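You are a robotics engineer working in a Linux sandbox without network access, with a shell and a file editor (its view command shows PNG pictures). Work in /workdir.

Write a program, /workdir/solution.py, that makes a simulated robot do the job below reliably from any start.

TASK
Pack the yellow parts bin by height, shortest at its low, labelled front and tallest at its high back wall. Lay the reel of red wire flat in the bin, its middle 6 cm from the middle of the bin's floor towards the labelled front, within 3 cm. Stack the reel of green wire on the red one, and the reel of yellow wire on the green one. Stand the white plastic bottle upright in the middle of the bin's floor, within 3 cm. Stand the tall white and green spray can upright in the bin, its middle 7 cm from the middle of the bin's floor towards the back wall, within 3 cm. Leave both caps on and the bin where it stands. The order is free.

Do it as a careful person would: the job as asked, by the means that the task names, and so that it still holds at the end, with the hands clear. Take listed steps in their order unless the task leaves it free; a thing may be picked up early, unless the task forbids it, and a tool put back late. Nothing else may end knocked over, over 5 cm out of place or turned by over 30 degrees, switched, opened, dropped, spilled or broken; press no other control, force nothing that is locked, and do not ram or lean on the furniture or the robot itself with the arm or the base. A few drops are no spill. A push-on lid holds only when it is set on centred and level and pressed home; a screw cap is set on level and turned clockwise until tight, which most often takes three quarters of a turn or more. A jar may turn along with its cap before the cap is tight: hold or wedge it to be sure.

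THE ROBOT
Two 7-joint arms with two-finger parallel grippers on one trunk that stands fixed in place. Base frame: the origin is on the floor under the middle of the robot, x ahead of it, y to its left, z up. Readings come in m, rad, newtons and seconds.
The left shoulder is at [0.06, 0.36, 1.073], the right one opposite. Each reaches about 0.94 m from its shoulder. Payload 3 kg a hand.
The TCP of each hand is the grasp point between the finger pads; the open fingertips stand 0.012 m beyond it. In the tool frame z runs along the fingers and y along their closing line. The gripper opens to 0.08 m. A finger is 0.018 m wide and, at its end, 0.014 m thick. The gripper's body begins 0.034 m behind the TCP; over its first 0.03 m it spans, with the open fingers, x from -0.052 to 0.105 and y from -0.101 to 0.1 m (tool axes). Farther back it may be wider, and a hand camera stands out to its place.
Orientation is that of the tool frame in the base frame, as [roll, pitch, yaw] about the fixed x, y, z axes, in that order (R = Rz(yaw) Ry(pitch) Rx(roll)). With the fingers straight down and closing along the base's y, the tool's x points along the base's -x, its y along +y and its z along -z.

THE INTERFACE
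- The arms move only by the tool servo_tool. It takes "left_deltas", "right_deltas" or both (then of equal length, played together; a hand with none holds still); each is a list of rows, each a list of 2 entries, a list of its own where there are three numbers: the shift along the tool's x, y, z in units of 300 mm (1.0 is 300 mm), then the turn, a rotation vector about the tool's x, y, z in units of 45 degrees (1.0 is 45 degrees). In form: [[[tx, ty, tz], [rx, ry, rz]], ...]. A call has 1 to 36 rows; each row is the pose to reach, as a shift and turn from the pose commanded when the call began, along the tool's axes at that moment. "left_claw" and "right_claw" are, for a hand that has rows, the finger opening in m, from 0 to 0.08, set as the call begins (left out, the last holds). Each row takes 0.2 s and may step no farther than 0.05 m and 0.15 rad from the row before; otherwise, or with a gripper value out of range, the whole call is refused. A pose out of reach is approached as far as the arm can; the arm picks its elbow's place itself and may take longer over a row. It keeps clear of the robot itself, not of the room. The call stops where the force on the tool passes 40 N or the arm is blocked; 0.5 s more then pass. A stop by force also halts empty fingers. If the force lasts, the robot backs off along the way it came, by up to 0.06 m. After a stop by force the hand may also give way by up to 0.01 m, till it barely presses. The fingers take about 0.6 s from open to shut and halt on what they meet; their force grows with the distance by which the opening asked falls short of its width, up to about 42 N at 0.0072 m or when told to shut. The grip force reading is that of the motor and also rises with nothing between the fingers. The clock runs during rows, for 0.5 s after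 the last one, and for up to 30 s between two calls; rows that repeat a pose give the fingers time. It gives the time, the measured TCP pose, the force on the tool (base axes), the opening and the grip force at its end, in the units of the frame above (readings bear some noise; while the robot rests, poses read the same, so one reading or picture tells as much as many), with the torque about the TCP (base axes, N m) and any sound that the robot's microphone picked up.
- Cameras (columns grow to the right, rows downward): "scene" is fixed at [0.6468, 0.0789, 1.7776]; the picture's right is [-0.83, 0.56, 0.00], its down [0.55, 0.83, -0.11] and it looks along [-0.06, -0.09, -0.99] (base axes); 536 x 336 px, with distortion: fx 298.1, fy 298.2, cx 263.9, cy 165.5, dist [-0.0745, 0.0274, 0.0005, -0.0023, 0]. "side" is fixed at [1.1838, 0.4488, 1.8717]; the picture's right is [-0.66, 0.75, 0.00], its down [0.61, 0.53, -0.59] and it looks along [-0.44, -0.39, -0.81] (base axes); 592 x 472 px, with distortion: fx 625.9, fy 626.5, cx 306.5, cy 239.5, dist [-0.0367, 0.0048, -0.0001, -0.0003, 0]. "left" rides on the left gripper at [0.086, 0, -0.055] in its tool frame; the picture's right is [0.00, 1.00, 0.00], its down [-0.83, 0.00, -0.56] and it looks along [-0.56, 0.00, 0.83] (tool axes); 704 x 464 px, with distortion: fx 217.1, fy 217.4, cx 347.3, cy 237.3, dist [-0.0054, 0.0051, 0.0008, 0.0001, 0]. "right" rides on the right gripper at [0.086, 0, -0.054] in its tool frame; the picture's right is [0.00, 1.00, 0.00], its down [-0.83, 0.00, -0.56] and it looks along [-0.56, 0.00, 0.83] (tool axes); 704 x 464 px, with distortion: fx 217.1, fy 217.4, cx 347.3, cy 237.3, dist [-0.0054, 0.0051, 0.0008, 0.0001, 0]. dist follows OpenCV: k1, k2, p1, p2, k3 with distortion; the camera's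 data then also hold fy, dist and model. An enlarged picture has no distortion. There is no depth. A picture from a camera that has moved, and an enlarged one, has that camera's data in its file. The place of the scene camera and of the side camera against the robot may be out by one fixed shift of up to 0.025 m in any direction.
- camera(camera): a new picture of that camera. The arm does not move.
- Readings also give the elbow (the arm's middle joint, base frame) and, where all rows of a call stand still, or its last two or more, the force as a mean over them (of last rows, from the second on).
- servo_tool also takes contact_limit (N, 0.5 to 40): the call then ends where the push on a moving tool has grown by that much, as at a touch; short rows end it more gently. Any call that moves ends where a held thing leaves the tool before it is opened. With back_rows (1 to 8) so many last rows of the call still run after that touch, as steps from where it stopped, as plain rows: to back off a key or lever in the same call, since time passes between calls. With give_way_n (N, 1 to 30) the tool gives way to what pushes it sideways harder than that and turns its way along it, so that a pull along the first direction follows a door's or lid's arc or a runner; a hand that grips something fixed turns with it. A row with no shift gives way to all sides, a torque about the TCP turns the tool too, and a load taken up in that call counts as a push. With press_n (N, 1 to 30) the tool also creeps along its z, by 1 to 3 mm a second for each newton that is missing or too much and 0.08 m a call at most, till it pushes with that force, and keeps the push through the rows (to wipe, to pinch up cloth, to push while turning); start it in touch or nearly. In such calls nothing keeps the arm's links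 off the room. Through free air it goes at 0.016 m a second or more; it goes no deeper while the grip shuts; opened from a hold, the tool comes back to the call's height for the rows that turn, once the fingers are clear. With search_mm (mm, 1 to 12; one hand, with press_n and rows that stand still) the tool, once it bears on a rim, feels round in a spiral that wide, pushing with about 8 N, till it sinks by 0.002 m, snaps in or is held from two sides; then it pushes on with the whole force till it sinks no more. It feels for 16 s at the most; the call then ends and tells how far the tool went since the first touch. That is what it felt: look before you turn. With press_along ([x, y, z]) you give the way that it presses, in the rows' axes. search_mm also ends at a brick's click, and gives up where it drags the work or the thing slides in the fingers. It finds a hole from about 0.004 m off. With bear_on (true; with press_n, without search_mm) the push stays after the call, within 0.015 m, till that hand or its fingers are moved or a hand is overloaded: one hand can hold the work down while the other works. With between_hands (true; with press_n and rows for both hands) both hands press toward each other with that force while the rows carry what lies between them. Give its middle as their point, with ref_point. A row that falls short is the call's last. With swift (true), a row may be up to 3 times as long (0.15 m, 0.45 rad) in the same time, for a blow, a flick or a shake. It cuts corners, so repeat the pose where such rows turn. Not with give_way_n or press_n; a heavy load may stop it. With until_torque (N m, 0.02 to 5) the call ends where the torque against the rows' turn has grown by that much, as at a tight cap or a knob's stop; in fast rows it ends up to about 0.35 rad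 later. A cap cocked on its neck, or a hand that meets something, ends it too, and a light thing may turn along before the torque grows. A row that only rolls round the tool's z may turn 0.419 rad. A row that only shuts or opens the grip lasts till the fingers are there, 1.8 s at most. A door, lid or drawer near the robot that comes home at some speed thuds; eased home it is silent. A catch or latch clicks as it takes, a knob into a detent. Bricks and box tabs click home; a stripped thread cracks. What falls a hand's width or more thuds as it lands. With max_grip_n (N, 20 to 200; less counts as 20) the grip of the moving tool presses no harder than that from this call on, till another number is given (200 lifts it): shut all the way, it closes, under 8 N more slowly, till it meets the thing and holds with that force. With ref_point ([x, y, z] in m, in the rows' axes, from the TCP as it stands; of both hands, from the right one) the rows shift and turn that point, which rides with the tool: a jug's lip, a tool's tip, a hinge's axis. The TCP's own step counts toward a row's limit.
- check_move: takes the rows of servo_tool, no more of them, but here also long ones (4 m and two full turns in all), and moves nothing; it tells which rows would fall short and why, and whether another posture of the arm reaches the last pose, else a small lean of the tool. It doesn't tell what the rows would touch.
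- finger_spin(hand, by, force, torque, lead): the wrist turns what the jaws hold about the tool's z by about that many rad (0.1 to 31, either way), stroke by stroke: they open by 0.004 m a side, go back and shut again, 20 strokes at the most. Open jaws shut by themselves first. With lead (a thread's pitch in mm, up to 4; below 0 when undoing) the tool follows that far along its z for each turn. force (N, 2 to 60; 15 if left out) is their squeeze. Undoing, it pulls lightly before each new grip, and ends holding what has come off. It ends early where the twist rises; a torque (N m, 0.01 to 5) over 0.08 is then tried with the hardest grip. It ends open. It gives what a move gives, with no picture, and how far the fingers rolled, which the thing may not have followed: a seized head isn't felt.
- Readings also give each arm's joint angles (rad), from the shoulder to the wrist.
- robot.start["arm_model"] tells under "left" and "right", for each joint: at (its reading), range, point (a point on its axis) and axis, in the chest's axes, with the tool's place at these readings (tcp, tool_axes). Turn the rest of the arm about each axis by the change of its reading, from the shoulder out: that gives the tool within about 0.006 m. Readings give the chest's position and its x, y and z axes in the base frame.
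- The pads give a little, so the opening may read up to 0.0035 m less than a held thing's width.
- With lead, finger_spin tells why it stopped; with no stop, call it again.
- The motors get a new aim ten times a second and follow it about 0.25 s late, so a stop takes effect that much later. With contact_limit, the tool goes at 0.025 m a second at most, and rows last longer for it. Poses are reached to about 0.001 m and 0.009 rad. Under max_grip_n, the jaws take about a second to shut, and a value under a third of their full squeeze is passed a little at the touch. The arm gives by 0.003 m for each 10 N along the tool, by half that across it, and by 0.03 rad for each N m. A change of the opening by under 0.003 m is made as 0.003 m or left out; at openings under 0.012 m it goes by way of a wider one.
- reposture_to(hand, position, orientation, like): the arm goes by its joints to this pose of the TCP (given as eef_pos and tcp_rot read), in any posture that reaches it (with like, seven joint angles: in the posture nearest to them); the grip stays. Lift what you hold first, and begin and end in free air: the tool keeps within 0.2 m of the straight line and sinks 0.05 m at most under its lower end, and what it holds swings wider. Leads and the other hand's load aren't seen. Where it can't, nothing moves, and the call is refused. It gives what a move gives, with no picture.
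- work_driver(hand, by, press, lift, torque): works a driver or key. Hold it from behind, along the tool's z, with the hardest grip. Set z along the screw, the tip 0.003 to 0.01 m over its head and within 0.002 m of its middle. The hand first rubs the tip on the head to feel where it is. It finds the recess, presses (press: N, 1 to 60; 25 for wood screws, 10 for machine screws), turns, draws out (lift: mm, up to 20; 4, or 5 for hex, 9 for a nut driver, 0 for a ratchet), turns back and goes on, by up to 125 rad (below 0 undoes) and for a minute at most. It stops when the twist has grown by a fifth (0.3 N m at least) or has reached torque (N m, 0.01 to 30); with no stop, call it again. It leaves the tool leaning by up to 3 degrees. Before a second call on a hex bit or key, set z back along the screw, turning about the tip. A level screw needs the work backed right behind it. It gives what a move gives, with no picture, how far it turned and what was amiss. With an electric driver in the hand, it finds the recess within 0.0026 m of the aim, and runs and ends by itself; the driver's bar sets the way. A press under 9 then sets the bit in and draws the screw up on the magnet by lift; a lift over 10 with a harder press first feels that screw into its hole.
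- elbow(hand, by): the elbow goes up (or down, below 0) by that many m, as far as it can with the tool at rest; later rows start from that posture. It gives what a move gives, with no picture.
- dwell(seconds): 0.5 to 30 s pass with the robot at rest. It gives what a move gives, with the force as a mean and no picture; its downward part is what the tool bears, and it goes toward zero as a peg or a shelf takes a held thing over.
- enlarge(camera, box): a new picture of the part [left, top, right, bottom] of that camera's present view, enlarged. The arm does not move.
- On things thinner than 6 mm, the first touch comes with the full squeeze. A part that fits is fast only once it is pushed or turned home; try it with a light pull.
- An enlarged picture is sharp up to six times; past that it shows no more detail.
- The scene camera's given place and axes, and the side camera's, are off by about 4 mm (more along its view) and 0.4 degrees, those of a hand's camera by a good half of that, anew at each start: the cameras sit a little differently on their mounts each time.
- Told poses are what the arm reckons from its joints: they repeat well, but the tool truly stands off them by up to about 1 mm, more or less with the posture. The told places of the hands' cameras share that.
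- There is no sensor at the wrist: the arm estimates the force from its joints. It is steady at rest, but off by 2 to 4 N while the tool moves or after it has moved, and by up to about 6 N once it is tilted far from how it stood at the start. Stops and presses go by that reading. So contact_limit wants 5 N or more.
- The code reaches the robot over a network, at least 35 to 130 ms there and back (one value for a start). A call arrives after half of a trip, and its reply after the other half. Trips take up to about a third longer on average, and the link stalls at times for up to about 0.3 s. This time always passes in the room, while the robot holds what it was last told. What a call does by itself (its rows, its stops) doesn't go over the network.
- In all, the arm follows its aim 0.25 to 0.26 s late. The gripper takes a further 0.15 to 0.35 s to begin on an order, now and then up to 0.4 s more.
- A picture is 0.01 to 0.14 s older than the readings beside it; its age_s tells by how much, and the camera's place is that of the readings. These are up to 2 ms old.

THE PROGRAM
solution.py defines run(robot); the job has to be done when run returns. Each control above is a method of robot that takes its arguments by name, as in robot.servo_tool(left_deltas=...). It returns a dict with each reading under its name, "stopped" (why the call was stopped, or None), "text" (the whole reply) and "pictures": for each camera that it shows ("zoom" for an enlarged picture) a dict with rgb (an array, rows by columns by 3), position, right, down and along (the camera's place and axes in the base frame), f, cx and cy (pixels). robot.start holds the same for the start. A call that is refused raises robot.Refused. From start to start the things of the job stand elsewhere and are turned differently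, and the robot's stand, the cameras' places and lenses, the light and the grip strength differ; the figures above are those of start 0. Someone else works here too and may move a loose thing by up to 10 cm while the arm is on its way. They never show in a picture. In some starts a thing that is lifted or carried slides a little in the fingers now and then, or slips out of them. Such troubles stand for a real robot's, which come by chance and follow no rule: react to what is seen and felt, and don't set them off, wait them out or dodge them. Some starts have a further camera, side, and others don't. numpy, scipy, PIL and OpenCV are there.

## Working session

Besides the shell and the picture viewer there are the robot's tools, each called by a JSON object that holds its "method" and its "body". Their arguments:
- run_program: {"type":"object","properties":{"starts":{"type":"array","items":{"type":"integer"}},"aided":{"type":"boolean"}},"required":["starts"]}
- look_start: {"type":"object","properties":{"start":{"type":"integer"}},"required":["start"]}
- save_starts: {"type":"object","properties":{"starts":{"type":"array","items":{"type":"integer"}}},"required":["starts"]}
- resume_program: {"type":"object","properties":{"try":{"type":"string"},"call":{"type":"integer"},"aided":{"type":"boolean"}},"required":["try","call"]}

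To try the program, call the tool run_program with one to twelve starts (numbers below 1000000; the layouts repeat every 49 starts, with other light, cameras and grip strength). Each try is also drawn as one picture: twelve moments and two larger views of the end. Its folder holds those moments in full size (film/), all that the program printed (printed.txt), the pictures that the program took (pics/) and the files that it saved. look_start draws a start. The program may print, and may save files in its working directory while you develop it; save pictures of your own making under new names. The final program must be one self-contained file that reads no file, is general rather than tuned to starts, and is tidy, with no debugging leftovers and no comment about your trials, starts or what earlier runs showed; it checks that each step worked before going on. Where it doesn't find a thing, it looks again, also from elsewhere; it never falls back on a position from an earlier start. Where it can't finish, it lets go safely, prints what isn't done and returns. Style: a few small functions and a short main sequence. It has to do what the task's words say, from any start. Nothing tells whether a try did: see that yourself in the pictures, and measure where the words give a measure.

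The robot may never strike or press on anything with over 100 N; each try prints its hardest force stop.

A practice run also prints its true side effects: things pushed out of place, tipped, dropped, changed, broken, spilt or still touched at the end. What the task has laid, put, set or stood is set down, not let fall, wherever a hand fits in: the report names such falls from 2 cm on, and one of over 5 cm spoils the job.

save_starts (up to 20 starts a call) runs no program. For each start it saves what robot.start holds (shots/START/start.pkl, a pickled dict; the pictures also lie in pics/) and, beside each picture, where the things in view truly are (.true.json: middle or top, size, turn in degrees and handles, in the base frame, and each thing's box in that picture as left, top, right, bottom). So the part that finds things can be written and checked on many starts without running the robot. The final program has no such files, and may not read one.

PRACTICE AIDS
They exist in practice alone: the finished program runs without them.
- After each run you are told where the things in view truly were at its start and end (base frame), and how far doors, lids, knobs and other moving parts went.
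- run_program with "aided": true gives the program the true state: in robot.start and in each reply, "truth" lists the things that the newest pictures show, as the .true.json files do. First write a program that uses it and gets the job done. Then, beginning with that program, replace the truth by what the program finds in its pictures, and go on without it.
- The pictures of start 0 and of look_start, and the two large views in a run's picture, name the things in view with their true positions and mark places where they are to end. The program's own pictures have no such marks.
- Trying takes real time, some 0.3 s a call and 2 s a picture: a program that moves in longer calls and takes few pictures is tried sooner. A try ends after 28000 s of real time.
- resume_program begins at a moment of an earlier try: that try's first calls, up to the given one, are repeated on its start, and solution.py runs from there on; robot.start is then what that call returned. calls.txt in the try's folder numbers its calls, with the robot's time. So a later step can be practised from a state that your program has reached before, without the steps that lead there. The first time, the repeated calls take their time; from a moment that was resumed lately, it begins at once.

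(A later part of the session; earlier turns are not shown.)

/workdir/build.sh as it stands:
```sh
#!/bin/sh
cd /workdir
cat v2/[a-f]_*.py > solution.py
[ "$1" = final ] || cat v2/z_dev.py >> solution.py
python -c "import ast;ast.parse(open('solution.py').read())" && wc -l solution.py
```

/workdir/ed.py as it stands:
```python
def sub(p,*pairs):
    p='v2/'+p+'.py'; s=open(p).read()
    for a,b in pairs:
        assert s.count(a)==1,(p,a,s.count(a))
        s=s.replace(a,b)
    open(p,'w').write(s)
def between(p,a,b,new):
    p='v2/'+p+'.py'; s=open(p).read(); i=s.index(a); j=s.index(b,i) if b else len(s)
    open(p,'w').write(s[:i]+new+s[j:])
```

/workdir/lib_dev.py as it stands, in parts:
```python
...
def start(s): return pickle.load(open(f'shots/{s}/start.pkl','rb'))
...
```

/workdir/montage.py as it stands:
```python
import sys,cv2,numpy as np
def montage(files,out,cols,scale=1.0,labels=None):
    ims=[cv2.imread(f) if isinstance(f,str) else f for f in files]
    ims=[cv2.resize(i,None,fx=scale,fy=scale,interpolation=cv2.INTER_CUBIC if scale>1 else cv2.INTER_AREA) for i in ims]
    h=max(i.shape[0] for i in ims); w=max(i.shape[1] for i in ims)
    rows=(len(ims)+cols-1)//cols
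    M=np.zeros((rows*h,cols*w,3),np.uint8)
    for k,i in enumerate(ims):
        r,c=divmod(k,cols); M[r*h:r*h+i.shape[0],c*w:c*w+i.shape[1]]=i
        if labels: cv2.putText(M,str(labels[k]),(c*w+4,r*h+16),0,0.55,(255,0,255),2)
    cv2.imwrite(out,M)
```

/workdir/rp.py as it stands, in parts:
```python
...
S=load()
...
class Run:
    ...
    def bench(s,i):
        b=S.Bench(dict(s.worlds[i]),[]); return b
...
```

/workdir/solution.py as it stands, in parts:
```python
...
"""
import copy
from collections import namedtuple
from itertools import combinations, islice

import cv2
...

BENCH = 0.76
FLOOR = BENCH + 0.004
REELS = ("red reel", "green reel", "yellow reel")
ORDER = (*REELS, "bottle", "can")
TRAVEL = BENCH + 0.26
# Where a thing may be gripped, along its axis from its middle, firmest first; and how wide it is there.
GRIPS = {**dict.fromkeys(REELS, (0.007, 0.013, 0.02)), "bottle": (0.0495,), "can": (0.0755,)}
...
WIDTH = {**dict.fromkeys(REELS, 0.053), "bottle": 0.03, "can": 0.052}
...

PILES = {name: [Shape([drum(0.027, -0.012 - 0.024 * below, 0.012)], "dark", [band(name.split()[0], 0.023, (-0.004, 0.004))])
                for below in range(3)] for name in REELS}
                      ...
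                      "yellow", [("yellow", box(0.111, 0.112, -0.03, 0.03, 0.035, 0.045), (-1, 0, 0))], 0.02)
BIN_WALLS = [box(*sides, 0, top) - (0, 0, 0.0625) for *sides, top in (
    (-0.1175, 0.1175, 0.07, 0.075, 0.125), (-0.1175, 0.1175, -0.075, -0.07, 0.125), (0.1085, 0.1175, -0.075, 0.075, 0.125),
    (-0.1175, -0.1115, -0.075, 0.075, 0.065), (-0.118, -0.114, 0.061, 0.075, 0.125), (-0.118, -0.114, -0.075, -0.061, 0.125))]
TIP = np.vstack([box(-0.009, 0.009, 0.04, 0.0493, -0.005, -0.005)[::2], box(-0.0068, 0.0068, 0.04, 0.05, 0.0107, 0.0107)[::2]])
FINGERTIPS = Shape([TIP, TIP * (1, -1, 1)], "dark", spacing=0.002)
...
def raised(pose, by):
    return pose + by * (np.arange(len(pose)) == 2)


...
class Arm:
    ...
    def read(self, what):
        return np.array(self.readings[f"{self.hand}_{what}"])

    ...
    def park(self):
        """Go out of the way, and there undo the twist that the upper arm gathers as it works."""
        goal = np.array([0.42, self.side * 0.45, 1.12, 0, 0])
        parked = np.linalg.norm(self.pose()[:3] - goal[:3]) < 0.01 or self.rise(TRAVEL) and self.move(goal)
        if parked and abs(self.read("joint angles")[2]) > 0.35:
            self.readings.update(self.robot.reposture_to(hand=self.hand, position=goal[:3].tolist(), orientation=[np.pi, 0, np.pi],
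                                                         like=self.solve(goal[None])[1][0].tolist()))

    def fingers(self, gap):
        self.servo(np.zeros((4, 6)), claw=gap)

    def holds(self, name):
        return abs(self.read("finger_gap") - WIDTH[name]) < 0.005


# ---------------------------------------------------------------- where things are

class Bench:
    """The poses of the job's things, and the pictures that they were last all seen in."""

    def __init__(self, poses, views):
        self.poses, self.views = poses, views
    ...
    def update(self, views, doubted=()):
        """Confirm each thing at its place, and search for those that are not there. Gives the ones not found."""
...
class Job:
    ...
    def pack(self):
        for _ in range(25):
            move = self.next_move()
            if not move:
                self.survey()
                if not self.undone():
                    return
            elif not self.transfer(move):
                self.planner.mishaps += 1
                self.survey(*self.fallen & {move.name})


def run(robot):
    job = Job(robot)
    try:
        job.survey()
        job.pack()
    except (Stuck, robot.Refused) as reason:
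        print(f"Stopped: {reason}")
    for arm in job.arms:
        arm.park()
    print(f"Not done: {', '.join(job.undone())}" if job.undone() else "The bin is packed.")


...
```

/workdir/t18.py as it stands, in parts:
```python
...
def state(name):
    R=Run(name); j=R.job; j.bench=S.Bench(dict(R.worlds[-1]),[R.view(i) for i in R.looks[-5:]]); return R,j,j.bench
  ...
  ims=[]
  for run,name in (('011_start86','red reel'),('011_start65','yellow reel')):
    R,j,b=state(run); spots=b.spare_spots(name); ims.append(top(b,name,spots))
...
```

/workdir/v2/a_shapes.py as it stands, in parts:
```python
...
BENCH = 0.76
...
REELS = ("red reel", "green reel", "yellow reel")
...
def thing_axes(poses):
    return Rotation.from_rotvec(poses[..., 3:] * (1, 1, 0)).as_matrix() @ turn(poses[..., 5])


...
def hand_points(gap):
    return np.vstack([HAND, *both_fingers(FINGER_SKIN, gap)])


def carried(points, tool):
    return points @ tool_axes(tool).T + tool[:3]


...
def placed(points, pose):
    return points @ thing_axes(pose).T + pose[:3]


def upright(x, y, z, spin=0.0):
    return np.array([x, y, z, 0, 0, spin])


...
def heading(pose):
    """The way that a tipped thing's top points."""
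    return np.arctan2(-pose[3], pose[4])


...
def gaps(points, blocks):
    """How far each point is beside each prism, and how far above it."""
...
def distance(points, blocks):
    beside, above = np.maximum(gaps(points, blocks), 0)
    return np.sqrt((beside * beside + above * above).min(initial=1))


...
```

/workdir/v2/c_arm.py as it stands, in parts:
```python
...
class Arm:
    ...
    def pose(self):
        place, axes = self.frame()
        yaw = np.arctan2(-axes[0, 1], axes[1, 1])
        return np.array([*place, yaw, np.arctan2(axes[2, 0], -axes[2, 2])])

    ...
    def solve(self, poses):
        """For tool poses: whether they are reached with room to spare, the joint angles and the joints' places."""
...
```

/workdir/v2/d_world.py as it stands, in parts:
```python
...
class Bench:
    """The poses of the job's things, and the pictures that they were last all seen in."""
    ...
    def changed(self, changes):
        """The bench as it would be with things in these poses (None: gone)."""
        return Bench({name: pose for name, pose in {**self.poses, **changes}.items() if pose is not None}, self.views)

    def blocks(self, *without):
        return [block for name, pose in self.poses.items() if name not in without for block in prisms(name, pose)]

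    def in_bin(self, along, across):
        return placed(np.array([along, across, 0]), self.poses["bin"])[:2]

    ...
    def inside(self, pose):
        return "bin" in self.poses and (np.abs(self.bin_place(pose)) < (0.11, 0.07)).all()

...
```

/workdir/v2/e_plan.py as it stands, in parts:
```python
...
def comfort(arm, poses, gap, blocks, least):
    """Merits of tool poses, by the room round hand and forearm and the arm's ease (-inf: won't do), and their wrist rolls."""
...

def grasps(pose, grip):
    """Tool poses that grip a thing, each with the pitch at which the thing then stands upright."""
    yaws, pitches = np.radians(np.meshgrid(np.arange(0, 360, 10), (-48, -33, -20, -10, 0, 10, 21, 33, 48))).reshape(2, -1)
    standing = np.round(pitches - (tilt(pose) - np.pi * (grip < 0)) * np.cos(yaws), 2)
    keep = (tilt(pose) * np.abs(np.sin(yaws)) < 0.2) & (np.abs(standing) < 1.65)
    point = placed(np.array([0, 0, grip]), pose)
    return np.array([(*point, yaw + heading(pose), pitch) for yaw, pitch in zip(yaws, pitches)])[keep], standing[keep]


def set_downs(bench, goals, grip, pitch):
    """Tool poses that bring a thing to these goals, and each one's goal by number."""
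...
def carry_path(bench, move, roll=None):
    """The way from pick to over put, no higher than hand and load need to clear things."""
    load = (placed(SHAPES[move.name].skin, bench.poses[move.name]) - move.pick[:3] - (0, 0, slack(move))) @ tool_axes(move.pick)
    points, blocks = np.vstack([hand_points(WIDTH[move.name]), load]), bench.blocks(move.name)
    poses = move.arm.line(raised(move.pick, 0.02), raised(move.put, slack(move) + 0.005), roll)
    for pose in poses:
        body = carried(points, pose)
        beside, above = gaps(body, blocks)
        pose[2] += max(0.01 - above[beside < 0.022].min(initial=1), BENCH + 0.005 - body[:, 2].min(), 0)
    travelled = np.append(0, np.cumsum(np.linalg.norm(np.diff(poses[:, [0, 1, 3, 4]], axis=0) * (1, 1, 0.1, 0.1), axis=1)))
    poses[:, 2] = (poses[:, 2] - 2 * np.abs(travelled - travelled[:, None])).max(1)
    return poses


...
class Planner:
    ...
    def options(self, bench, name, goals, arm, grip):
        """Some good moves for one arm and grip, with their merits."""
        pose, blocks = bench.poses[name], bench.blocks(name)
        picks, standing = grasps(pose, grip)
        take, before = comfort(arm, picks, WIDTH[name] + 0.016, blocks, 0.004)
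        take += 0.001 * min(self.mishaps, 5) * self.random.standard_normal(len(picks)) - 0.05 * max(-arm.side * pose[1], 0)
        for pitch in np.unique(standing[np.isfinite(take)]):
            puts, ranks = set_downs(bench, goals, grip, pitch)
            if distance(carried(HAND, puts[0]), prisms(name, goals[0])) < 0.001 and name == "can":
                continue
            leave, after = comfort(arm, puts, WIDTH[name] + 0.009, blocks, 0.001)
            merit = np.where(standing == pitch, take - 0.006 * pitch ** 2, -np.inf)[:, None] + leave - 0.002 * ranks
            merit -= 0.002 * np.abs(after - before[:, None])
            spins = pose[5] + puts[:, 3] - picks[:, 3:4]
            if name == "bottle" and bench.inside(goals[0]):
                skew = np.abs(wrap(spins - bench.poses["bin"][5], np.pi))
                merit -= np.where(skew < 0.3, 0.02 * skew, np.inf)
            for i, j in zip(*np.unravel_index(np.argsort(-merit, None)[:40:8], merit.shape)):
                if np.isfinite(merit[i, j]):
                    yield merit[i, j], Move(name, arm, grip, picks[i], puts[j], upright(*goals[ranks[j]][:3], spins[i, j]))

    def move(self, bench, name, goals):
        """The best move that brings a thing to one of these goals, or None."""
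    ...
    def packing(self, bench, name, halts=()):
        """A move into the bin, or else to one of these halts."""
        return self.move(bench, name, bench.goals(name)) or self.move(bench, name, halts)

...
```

```bash
cd /workdir && cp -r v2 dev/v2_016 && grep -n "0, 0\]\|\[3:\]\|, 4\]\|\[4\]\|3, 4\|pitch" v2/[a-f]_*.py | cut -c1-190
```

```text
v2/a_shapes.py:4:A tool pose is (x, y, z, yaw, pitch); at yaw 0 and pitch 0 the fingers point down and the camera is on the robot's side.
v2/a_shapes.py:50:def turn(yaw, pitch=0.0):
v2/a_shapes.py:51:    return Rotation.from_euler("ZY", np.stack(np.broadcast_arrays(yaw, pitch), -1)).as_matrix()
v2/a_shapes.py:55:    return turn(poses[..., 3], np.pi + poses[..., 4])
v2/a_shapes.py:182:    return np.hypot(pose[3], pose[4])
v2/a_shapes.py:191:    return np.arctan2(-pose[3], pose[4])
v2/b_vision.py:49:    reach = np.linalg.norm(spots - view.place, axis=1, keepdims=True) * width / view.lens[0, 0]
v2/b_vision.py:101:    return np.array([(x, y, z, *pose[3:]) for pose, z in zip(turns, lifts) for x, y in grid])
v2/c_arm.py:80:        count = int(max(np.linalg.norm(goal[:3] - start[:3]) / 0.01, np.hypot(*(goal - start)[3:]) / 0.05)) + 2
v2/c_arm.py:126:        goal = np.array([0.42, self.side * 0.45, 1.12, 0, 0])
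v2/e_plan.py:31:    """Tool poses that grip a thing, each with the pitch at which the thing then stands upright."""
v2/e_plan.py:32:    yaws, pitches = np.radians(np.meshgrid(np.arange(0, 360, 10), (-48, -33, -20, -10, 0, 10, 21, 33, 48))).reshape(2, -1)
v2/e_plan.py:33:    standing = np.round(pitches - (tilt(pose) - np.pi * (grip < 0)) * np.cos(yaws), 2)
v2/e_plan.py:36:    return np.array([(*point, yaw + heading(pose), pitch) for yaw, pitch in zip(yaws, pitches)])[keep], standing[keep]
v2/e_plan.py:39:def set_downs(bench, goals, grip, pitch):
v2/e_plan.py:46:        poses += [(*goal[:2], goal[2] + abs(grip) + short, yaw, pitch) for yaw in yaws]
v2/e_plan.py:64:    travelled = np.append(0, np.cumsum(np.linalg.norm(np.diff(poses[:, [0, 1, 3, 4]], axis=0) * (1, 1, 0.1, 0.1), axis=1)))
v2/e_plan.py:86:        for pitch in np.unique(standing[np.isfinite(take)]):
v2/e_plan.py:87:            puts, ranks = set_downs(bench, goals, grip, pitch)
v2/e_plan.py:91:            merit = np.where(standing == pitch, take - 0.006 * pitch ** 2, -np.inf)[:, None] + leave - 0.002 * ranks
v2/f_job.py:18:                    arm.fly([x, arm.side * y + shift, z, 0, 0])
v2/f_job.py:31:        arm.fly([pose[0] - 0.03, pose[1], height, 0, 0])
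v2/f_job.py:45:            pick = np.array([*placed(np.array([0, 0, move.grip]), self.bench.poses[move.name]), *pick[3:]])
```

```bash
cd /workdir && python - <<'E'
from ed import *
sub('a_shapes',
("A tool pose is (x, y, z, yaw, pitch); at yaw 0 and pitch 0 the fingers point down and the camera is on the robot's side.",
 "A tool pose is (x, y, z, yaw, pitch, lean of the closing line); with all three at 0 the fingers point down and the\ncamera is on the robot's side."),
("""def turn(yaw, pitch=0.0):
    return Rotation.from_euler("ZY", np.stack(np.broadcast_arrays(yaw, pitch), -1)).as_matrix()""",
"""def turn(yaw, pitch=0.0, lean=0.0):
    return Rotation.from_euler("ZXY", np.stack(np.broadcast_arrays(yaw, lean, pitch), -1)).as_matrix()"""),
("np.pi + poses[..., 4])", "np.pi + poses[..., 4], poses[..., 5])"))
sub('c_arm',
("np.arctan2(axes[2, 0], -axes[2, 2])])", "np.arctan2(axes[2, 0], -axes[2, 2]), np.arcsin(axes[2, 1])])"),
("np.hypot(*(goal - start)[3:])", "np.linalg.norm(goal[3:] - start[3:])"),
("1.12, 0, 0])", "1.12, 0, 0, 0])"))
sub('f_job', ("z, 0, 0])", "z, 0, 0, 0])"), ("height, 0, 0])", "height, 0, 0, 0])"))
between('e_plan', "def grasps(", "def set_downs(", '''def grasps(pose, grip, leans):
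    """Tool poses that grip a thing, each with the pitch at which the thing then stands upright."""
    angles = np.meshgrid(np.arange(0, 360, 10), (-48, -33, -20, -10, 0, 10, 21, 33, 48), leans)
    yaws, pitches, leans = np.radians(angles).reshape(3, -1) + np.array([[heading(pose)], [0], [0]])
    ahead, askew, up = (np.sign(grip) * thing_axes(pose)[:, 2] @ turn(yaws, 0, leans)).T
    standing = pitches - np.round(np.arctan2(ahead, up) * 60 / np.pi) * np.pi / 60
    keep = (np.abs(askew) < 0.2) & (np.abs(standing) < 1.65)
    point = placed(np.array([0, 0, grip]), pose)
    return np.array([(*point, *angles) for angles in zip(yaws, pitches, leans)])[keep], standing[keep].round(3)


''')
sub('e_plan',
("yaw, pitch) for yaw in yaws]", "yaw, pitch, 0) for yaw in yaws]"),
("grasps(pose, grip)\n", "grasps(pose, grip, (0, -11, 11) if bench.inside(pose) else 0)\n"),
("- 0.05 * max(-arm.side * pose[1], 0)\n", "- 0.05 * max(-arm.side * pose[1], 0)\n        take -= 0.1 * np.abs(picks[:, 5])\n"),
)
E
cat > t20.py <<'E'
# reels on the bin's floor: plannable?
from t18 import *
import itertools
run=sys.argv[1]; R,j,b0=state(run); w0=R.worlds[R.looks[3]]
for n in S.ORDER: b0.poses[n]=w0[n]
print(run, b0.poses['bin'].round(2))
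for v in (-.04,-.03,-.02,0,.02,.03,.04):
    o=f'v{v:5.2f}: '
    for u in (-.08,-.06,-.04,-.02,0,.02):
        p=S.upright(*b0.in_bin(u,v),S.FLOOR+.012); b=b0.changed({'red reel':p})
        m=j.planner.move(b,'red reel',[S.upright(.62,-.1,.772),S.upright(.62,.3,.772),S.upright(.55,-.2,.772)])
        o+=(f'{m.arm.hand[0]}{m.grip*1000:2.0f} p{np.degrees(m.pick[4]):3.0f} l{np.degrees(m.pick[5]):3.0f} | ' if m else '     ---      | ')
    print(o,flush=True)
E
(python t20.py 016_start99 > /tmp/a.txt 2>&1 & python t20.py 016_start101 > /tmp/b.txt 2>&1; wait); cat /tmp/a.txt /tmp/b.txt
```

```text
016_start99 [0.76 0.05 0.82 0.   0.   0.02]
v-0.04:      ---      |      ---      |      ---      |      ---      |      ---      |      ---      | 
v-0.03:      ---      |      ---      |      ---      |      ---      |      ---      |      ---      | 
v-0.02:      ---      |      ---      |      ---      |      ---      |      ---      |      ---      | 
v 0.00:      ---      |      ---      |      ---      |      ---      |      ---      |      ---      | 
v 0.02:      ---      |      ---      |      ---      |      ---      |      ---      |      ---      | 
v 0.03:      ---      |      ---      |      ---      |      ---      |      ---      |      ---      | 
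v 0.04:      ---      |      ---      |      ---      |      ---      |      ---      |      ---      | 
016_start101 [0.7  0.1  0.82 0.   0.   0.98]
v-0.04:      ---      |      ---      |      ---      |      ---      |      ---      |      ---      | 
v-0.03:      ---      |      ---      |      ---      |      ---      |      ---      |      ---      | 
v-0.02:      ---      |      ---      |      ---      |      ---      |      ---      |      ---      | 
v 0.00:      ---      |      ---      |      ---      |      ---      |      ---      |      ---      | 
v 0.02:      ---      |      ---      |      ---      |      ---      |      ---      |      ---      | 
v 0.03:      ---      |      ---      |      ---      |      ---      |      ---      |      ---      | 
v 0.04:      ---      |      ---      |      ---      |      ---      |      ---      |      ---      | 
```

```bash
cd /workdir && python - <<'E'
from t18 import *
R,j,b0=state('016_start99'); w0=R.worlds[R.looks[3]]
for n in S.ORDER: b0.poses[n]=w0[n]
print({k:v.round(3) for k,v in b0.poses.items()})
print(j.planner.packing(b0,'red reel'))
p=S.upright(*b0.in_bin(0,0),S.FLOOR+.012); b=b0.changed({'red reel':p})
picks,st=S.grasps(p,.013,(0,-11,11)); print(picks.shape, np.unique(st))
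for a in j.arms:
    t=S.comfort(a,picks,.069,b.blocks('red reel'),.004)[0]; print(np.isfinite(t).sum(), a.solve(picks)[0].sum())
d=[S.distance(S.carried(S.hand_points(.069),q),b.blocks('red reel')) for q in picks]; print(max(d), picks[np.argmax(d)])
E
```

```text
{'red reel': array([ 0.713, -0.256,  0.772,  0.   ,  0.   ,  2.339]), 'green reel': array([ 0.717, -0.141,  0.772,  0.   ,  0.   ,  1.414]), 'yellow reel': array([ 0.712,  0.202,  0.772,  0.   ,  0.   , -0.471]), 'bottle': array([ 0.809, -0.113,  0.819,  0.   ,  0.   , -0.192]), 'can': array([ 0.705, -0.387,  0.852,  0.   ,  0.   ,  4.538]), 'bin': array([0.76 , 0.048, 0.822, 0.   , 0.   , 0.017])}
Move(name='red reel', arm=<S.Arm object at 0x7f4228ce81a0>, grip=0.013, pick=array([ 0.713     , -0.256     ,  0.785     ,  0.34906585,  0.36651914,
        0.        ]), put=array([0.70876343, 0.0611078 , 0.807     , 4.9043752 , 0.367     ,
       0.        ]), goal=array([0.70876343, 0.0611078 , 0.776     , 0.        , 0.        ,
       6.89405055]))
(972, 6) [-0.838 -0.576 -0.349 -0.175  0.     0.175  0.367  0.576  0.838]
0 313
0 492
0.0 [ 0.76        0.048       0.789       0.         -0.83775804  0.        ]
```

```bash
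cd /workdir && cat > t21.py <<'E'
from rp import *
b=S.Bench({'bin':S.upright(0,0,S.BENCH+.0625)},[]); blocks=b.blocks(); H=S.hand_points(.064)
def room(q):
    body=S.carried(H,q); beside,above=S.gaps(body,blocks); 
    d=np.where((beside<=0)&(above<=0),np.maximum(beside-1e-4,above),np.hypot(np.maximum(beside,0),np.maximum(above,0))).min()
    return min(d,body[:,2].min()-S.FLOOR+.002)
for grip in (.013,.02):
  print('grip',grip)
  for v in (0,.01,.02,.03,.04):
    o=f'v{v:5.2f}: '
    for u in (-.08,-.06,-.04,-.02,0):
        best=(-1,)
        for yaw in (-100,-90,-80,80,90,100):
            for pitch in (10,21,27,33,40,48):
                for lean in (0,11,20):
                    q=np.array([u,v,S.FLOOR+.012+grip,*np.radians([yaw,pitch,lean*np.sign(yaw)])]); best=max(best,(round(room(q),4),-lean,yaw,pitch))
        o+=f'{best[0]*1000:4.1f} y{best[2]:4d} p{best[3]:2d} l{-best[1]:2d} | '
    print(o,flush=True)
E
time python t21.py
```

```text
grip 0.013
v 0.00: -2.9 y  90 p40 l11 | -2.3 y  90 p10 l20 | -2.2 y 100 p10 l11 | -1.9 y  90 p10 l 0 | -1.9 y  90 p10 l 0 | 
v 0.01: -2.9 y  90 p40 l11 | -2.2 y -80 p10 l20 | -2.2 y -80 p10 l20 | -2.5 y  90 p40 l 0 | -2.5 y  90 p40 l 0 | 
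v 0.02: -2.9 y  90 p40 l11 | -2.2 y -80 p10 l20 | -1.8 y -90 p21 l11 | -1.8 y -90 p21 l 0 | -1.8 y -90 p21 l 0 | 
v 0.03: -2.9 y  90 p40 l11 | -1.6 y -90 p10 l20 | -1.3 y -90 p27 l11 | -1.3 y -90 p27 l11 | -1.3 y -90 p27 l 0 | 
v 0.04: -2.9 y  90 p40 l11 | -1.8 y-100 p10 l20 | -1.7 y -90 p27 l11 | -1.7 y -90 p27 l11 | -0.5 y -90 p27 l 0 | 
grip 0.02
v 0.00: -2.9 y  90 p40 l11 | -2.3 y 100 p10 l20 | -1.9 y  90 p10 l 0 | -1.9 y  90 p10 l 0 | -1.9 y  90 p10 l 0 | 
v 0.01: -2.9 y  90 p40 l11 | -2.2 y -80 p21 l20 | -1.6 y -90 p10 l 0 | -1.6 y -90 p10 l 0 | -1.6 y -90 p10 l 0 | 
v 0.02: -2.9 y  90 p40 l11 | -1.0 y -90 p21 l20 | -0.8 y -90 p21 l 0 | -0.8 y -90 p21 l 0 | -0.8 y -90 p21 l 0 | 
v 0.03: -2.9 y  90 p40 l11 | -0.5 y -80 p10 l20 |  0.4 y -80 p21 l11 |  0.4 y -80 p21 l11 |  2.5 y -90 p21 l 0 | 
v 0.04: -2.9 y  90 p40 l11 |  0.2 y -80 p33 l20 |  3.6 y -80 p27 l11 |  3.6 y -90 p27 l11 |  4.4 y -90 p27 l 0 | 
real	0m5.151s
user	0m3.900s
sys	0m1.444s
```

```bash
cd /workdir && cp dev/v2_016/[a-f]_*.py v2/ && python - <<'E'
from ed import *
sub('e_plan',
('''    """The way from pick to over put, no higher than hand and load need to clear things."""
''','''    """The way from pick to over put: low, but clear of things, and so that the fingers wouldn't topple a tall load that slid out."""
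    ground = BENCH + (0.005 if move.name in REELS else 0.025)
'''),
("BENCH + 0.005 - body[:, 2].min(), 0)", "ground - body[:, 2].min(), 0)"))
E
grep -B9 -A3 "DONE can False" runs/016_start105/trace.txt | cut -c1-200; sed -n 147,155p runs/016_start98/trace.txt | cut -c1-200
```

```text
    116 t310 r rows20 [0.721, 0.098, 0.906] gap 0.0304  
    117 t313 r rows10 [0.722, 0.1, 0.872] gap 0.0304 stopped in row 10 (right hand): the force on the tool changed by as much as was asked; the commanded 
    118 t314 r rows4 [0.722, 0.1, 0.872] gap 0.0393  
    119 t316 r rows4 [0.722, 0.1, 1.02] gap 0.0393  
  LOOK True bot -1,3 a-0
DONE bottle True bot -1,3 a-0 true [0.723, 0.1, 0.823, 0.0, 1.0]
PLAN 1s -> ('can', 'right', 0.0755, [0.753, -0.294, 0.927, 0.349, -0.576], [0.785, 0.1, 0.931, 0.882, -0.58])
    121 t322 r rows22 [0.752, -0.293, 1.021] gap 0.0683  
  LOOK False can 1,0
DONE can False can 1,0 true [0.752, -0.294, 0.852, 0.0, 97.0]
    123 t324 r rows5 [0.63, -0.4, 1.149] gap 0.0799  
    124 t326 l rows5 [0.63, 0.4, 1.15] gap 0.0799  
    127 t328 r rows5 [0.421, -0.449, 1.121] gap 0.0799  
  LOOK False can 1,-0
DONE can False can 1,-0 true [0.679, -0.09, 0.852, 0.0, 7.0]
    152 t402 r rows12 [0.632, -0.401, 1.15] gap 0.0801  
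    153 t404 l rows5 [0.628, 0.402, 1.151] gap 0.0801  
    156 t406 r rows6 [0.629, -0.14, 1.15] gap 0.0801  
    157 t409 l rows6 [0.631, 0.141, 1.149] gap 0.0801  
    160 t412 r rows9 [0.42, -0.449, 1.12] gap 0.0801  
    161 t414 l rows2 [0.681, 0.098, 1.151] gap 0.0801  
SURVEY 1s missing [] doubted ((),): red -1,-1 | gre -1,-2 | yel 1,0 | bot -2,-0 a2 | can 1,-0 | bin 2,-1 a0
```

```bash
cd /workdir && python - <<'E'
from rp import *
for n in ('016_start98','016_start101','016_start103','016_start85'):
    R=Run(n); o=[];c=[]
    for k,kw,r in R.log[1:]:
        for h in ('left','right'):
            if f'{h}_finger_gap' in r:
                g,f=r[f'{h}_finger_gap'],r[f'{h}_grip_force']
                (c if (0.045<g<0.055 or 0.026<g<0.033 or g<0.005) else o).append(f)
    print(n,'open',max(o),'closed',min(c),max(c))
E
python - <<'E'
from ed import *
sub('a_shapes',
('''import copy
from collections import namedtuple
''','''import copy
from collections import namedtuple
from contextlib import suppress
'''),
('''BENCH = 0.76
FLOOR = BENCH + 0.004
REELS = ("red reel", "green reel", "yellow reel")
ORDER = (*REELS, "bottle", "can")
TRAVEL = BENCH + 0.26
''','''# Heights of the bench top, of the bin's floor and of an empty hand that clears everything.
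BENCH = 0.76
FLOOR = BENCH + 0.004
TRAVEL = BENCH + 0.26
REELS = ("red reel", "green reel", "yellow reel")
ORDER = (*REELS, "bottle", "can")
MOST_MOVES = 25
'''),
('''PILES = {name''','''# What the things look like. A pile is a reel with those under it.
PILES = {name'''),
('''BIN_WALLS = [''','''# The bin as an obstacle: sides, back, front and the front's two posts.
BIN_WALLS = ['''),
('''TIP = np.vstack''','''
# The hand in tool axes: the fingertips' pads, a finger, the palm, and the palm with its side box, wrist, camera and bracket.
TIP = np.vstack'''))
sub('c_arm',
('''            self.readings.update(self.robot.reposture_to(hand=self.hand, position=goal[:3].tolist(), orientation=[np.pi, 0, np.pi],
                                                         like=self.solve(goal[None])[1][0].tolist()))
''','''            posture = self.solve(goal[None])[1][0].tolist()
            with suppress(self.robot.Refused):
                self.readings.update(self.robot.reposture_to(
                    hand=self.hand, position=goal[:3].tolist(), orientation=[np.pi, 0, np.pi], like=posture))
'''),
('''        return abs(self.read("finger_gap") - WIDTH[name]) < 0.005
''','''        return abs(self.read("finger_gap") - WIDTH[name]) < 0.005

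    def let_go(self):
        """Lower whatever is still held till it bears, and release it."""
        if self.read("grip_force") > 10:
            pose = self.pose()
            self.move(raised(pose, BENCH + 0.015 - pose[2]), step=0.004, contact_limit=7)
            self.fingers(self.read("finger_gap") + 0.009)
'''))
sub('f_job', ("range(25)", "range(MOST_MOVES)"), ('''    for arm in job.arms:
        arm.park()
''','''    for arm in job.arms:
        arm.let_go()
        arm.park()
'''))
E
./build.sh; awk '{ if (length($0) > 125) n++ } END { print n }' solution.py; python -m pyflakes solution.py 2>&1 | head
```

```text
016_start98 open 0.2 closed 0.0 23.5
016_start101 open 0.3 closed 0.0 32.4
016_start103 open 0.3 closed 0.1 37.5
016_start85 open 0.3 closed 0.1 23.4
1003 solution.py
21
python3.13: No module named pyflakes
```

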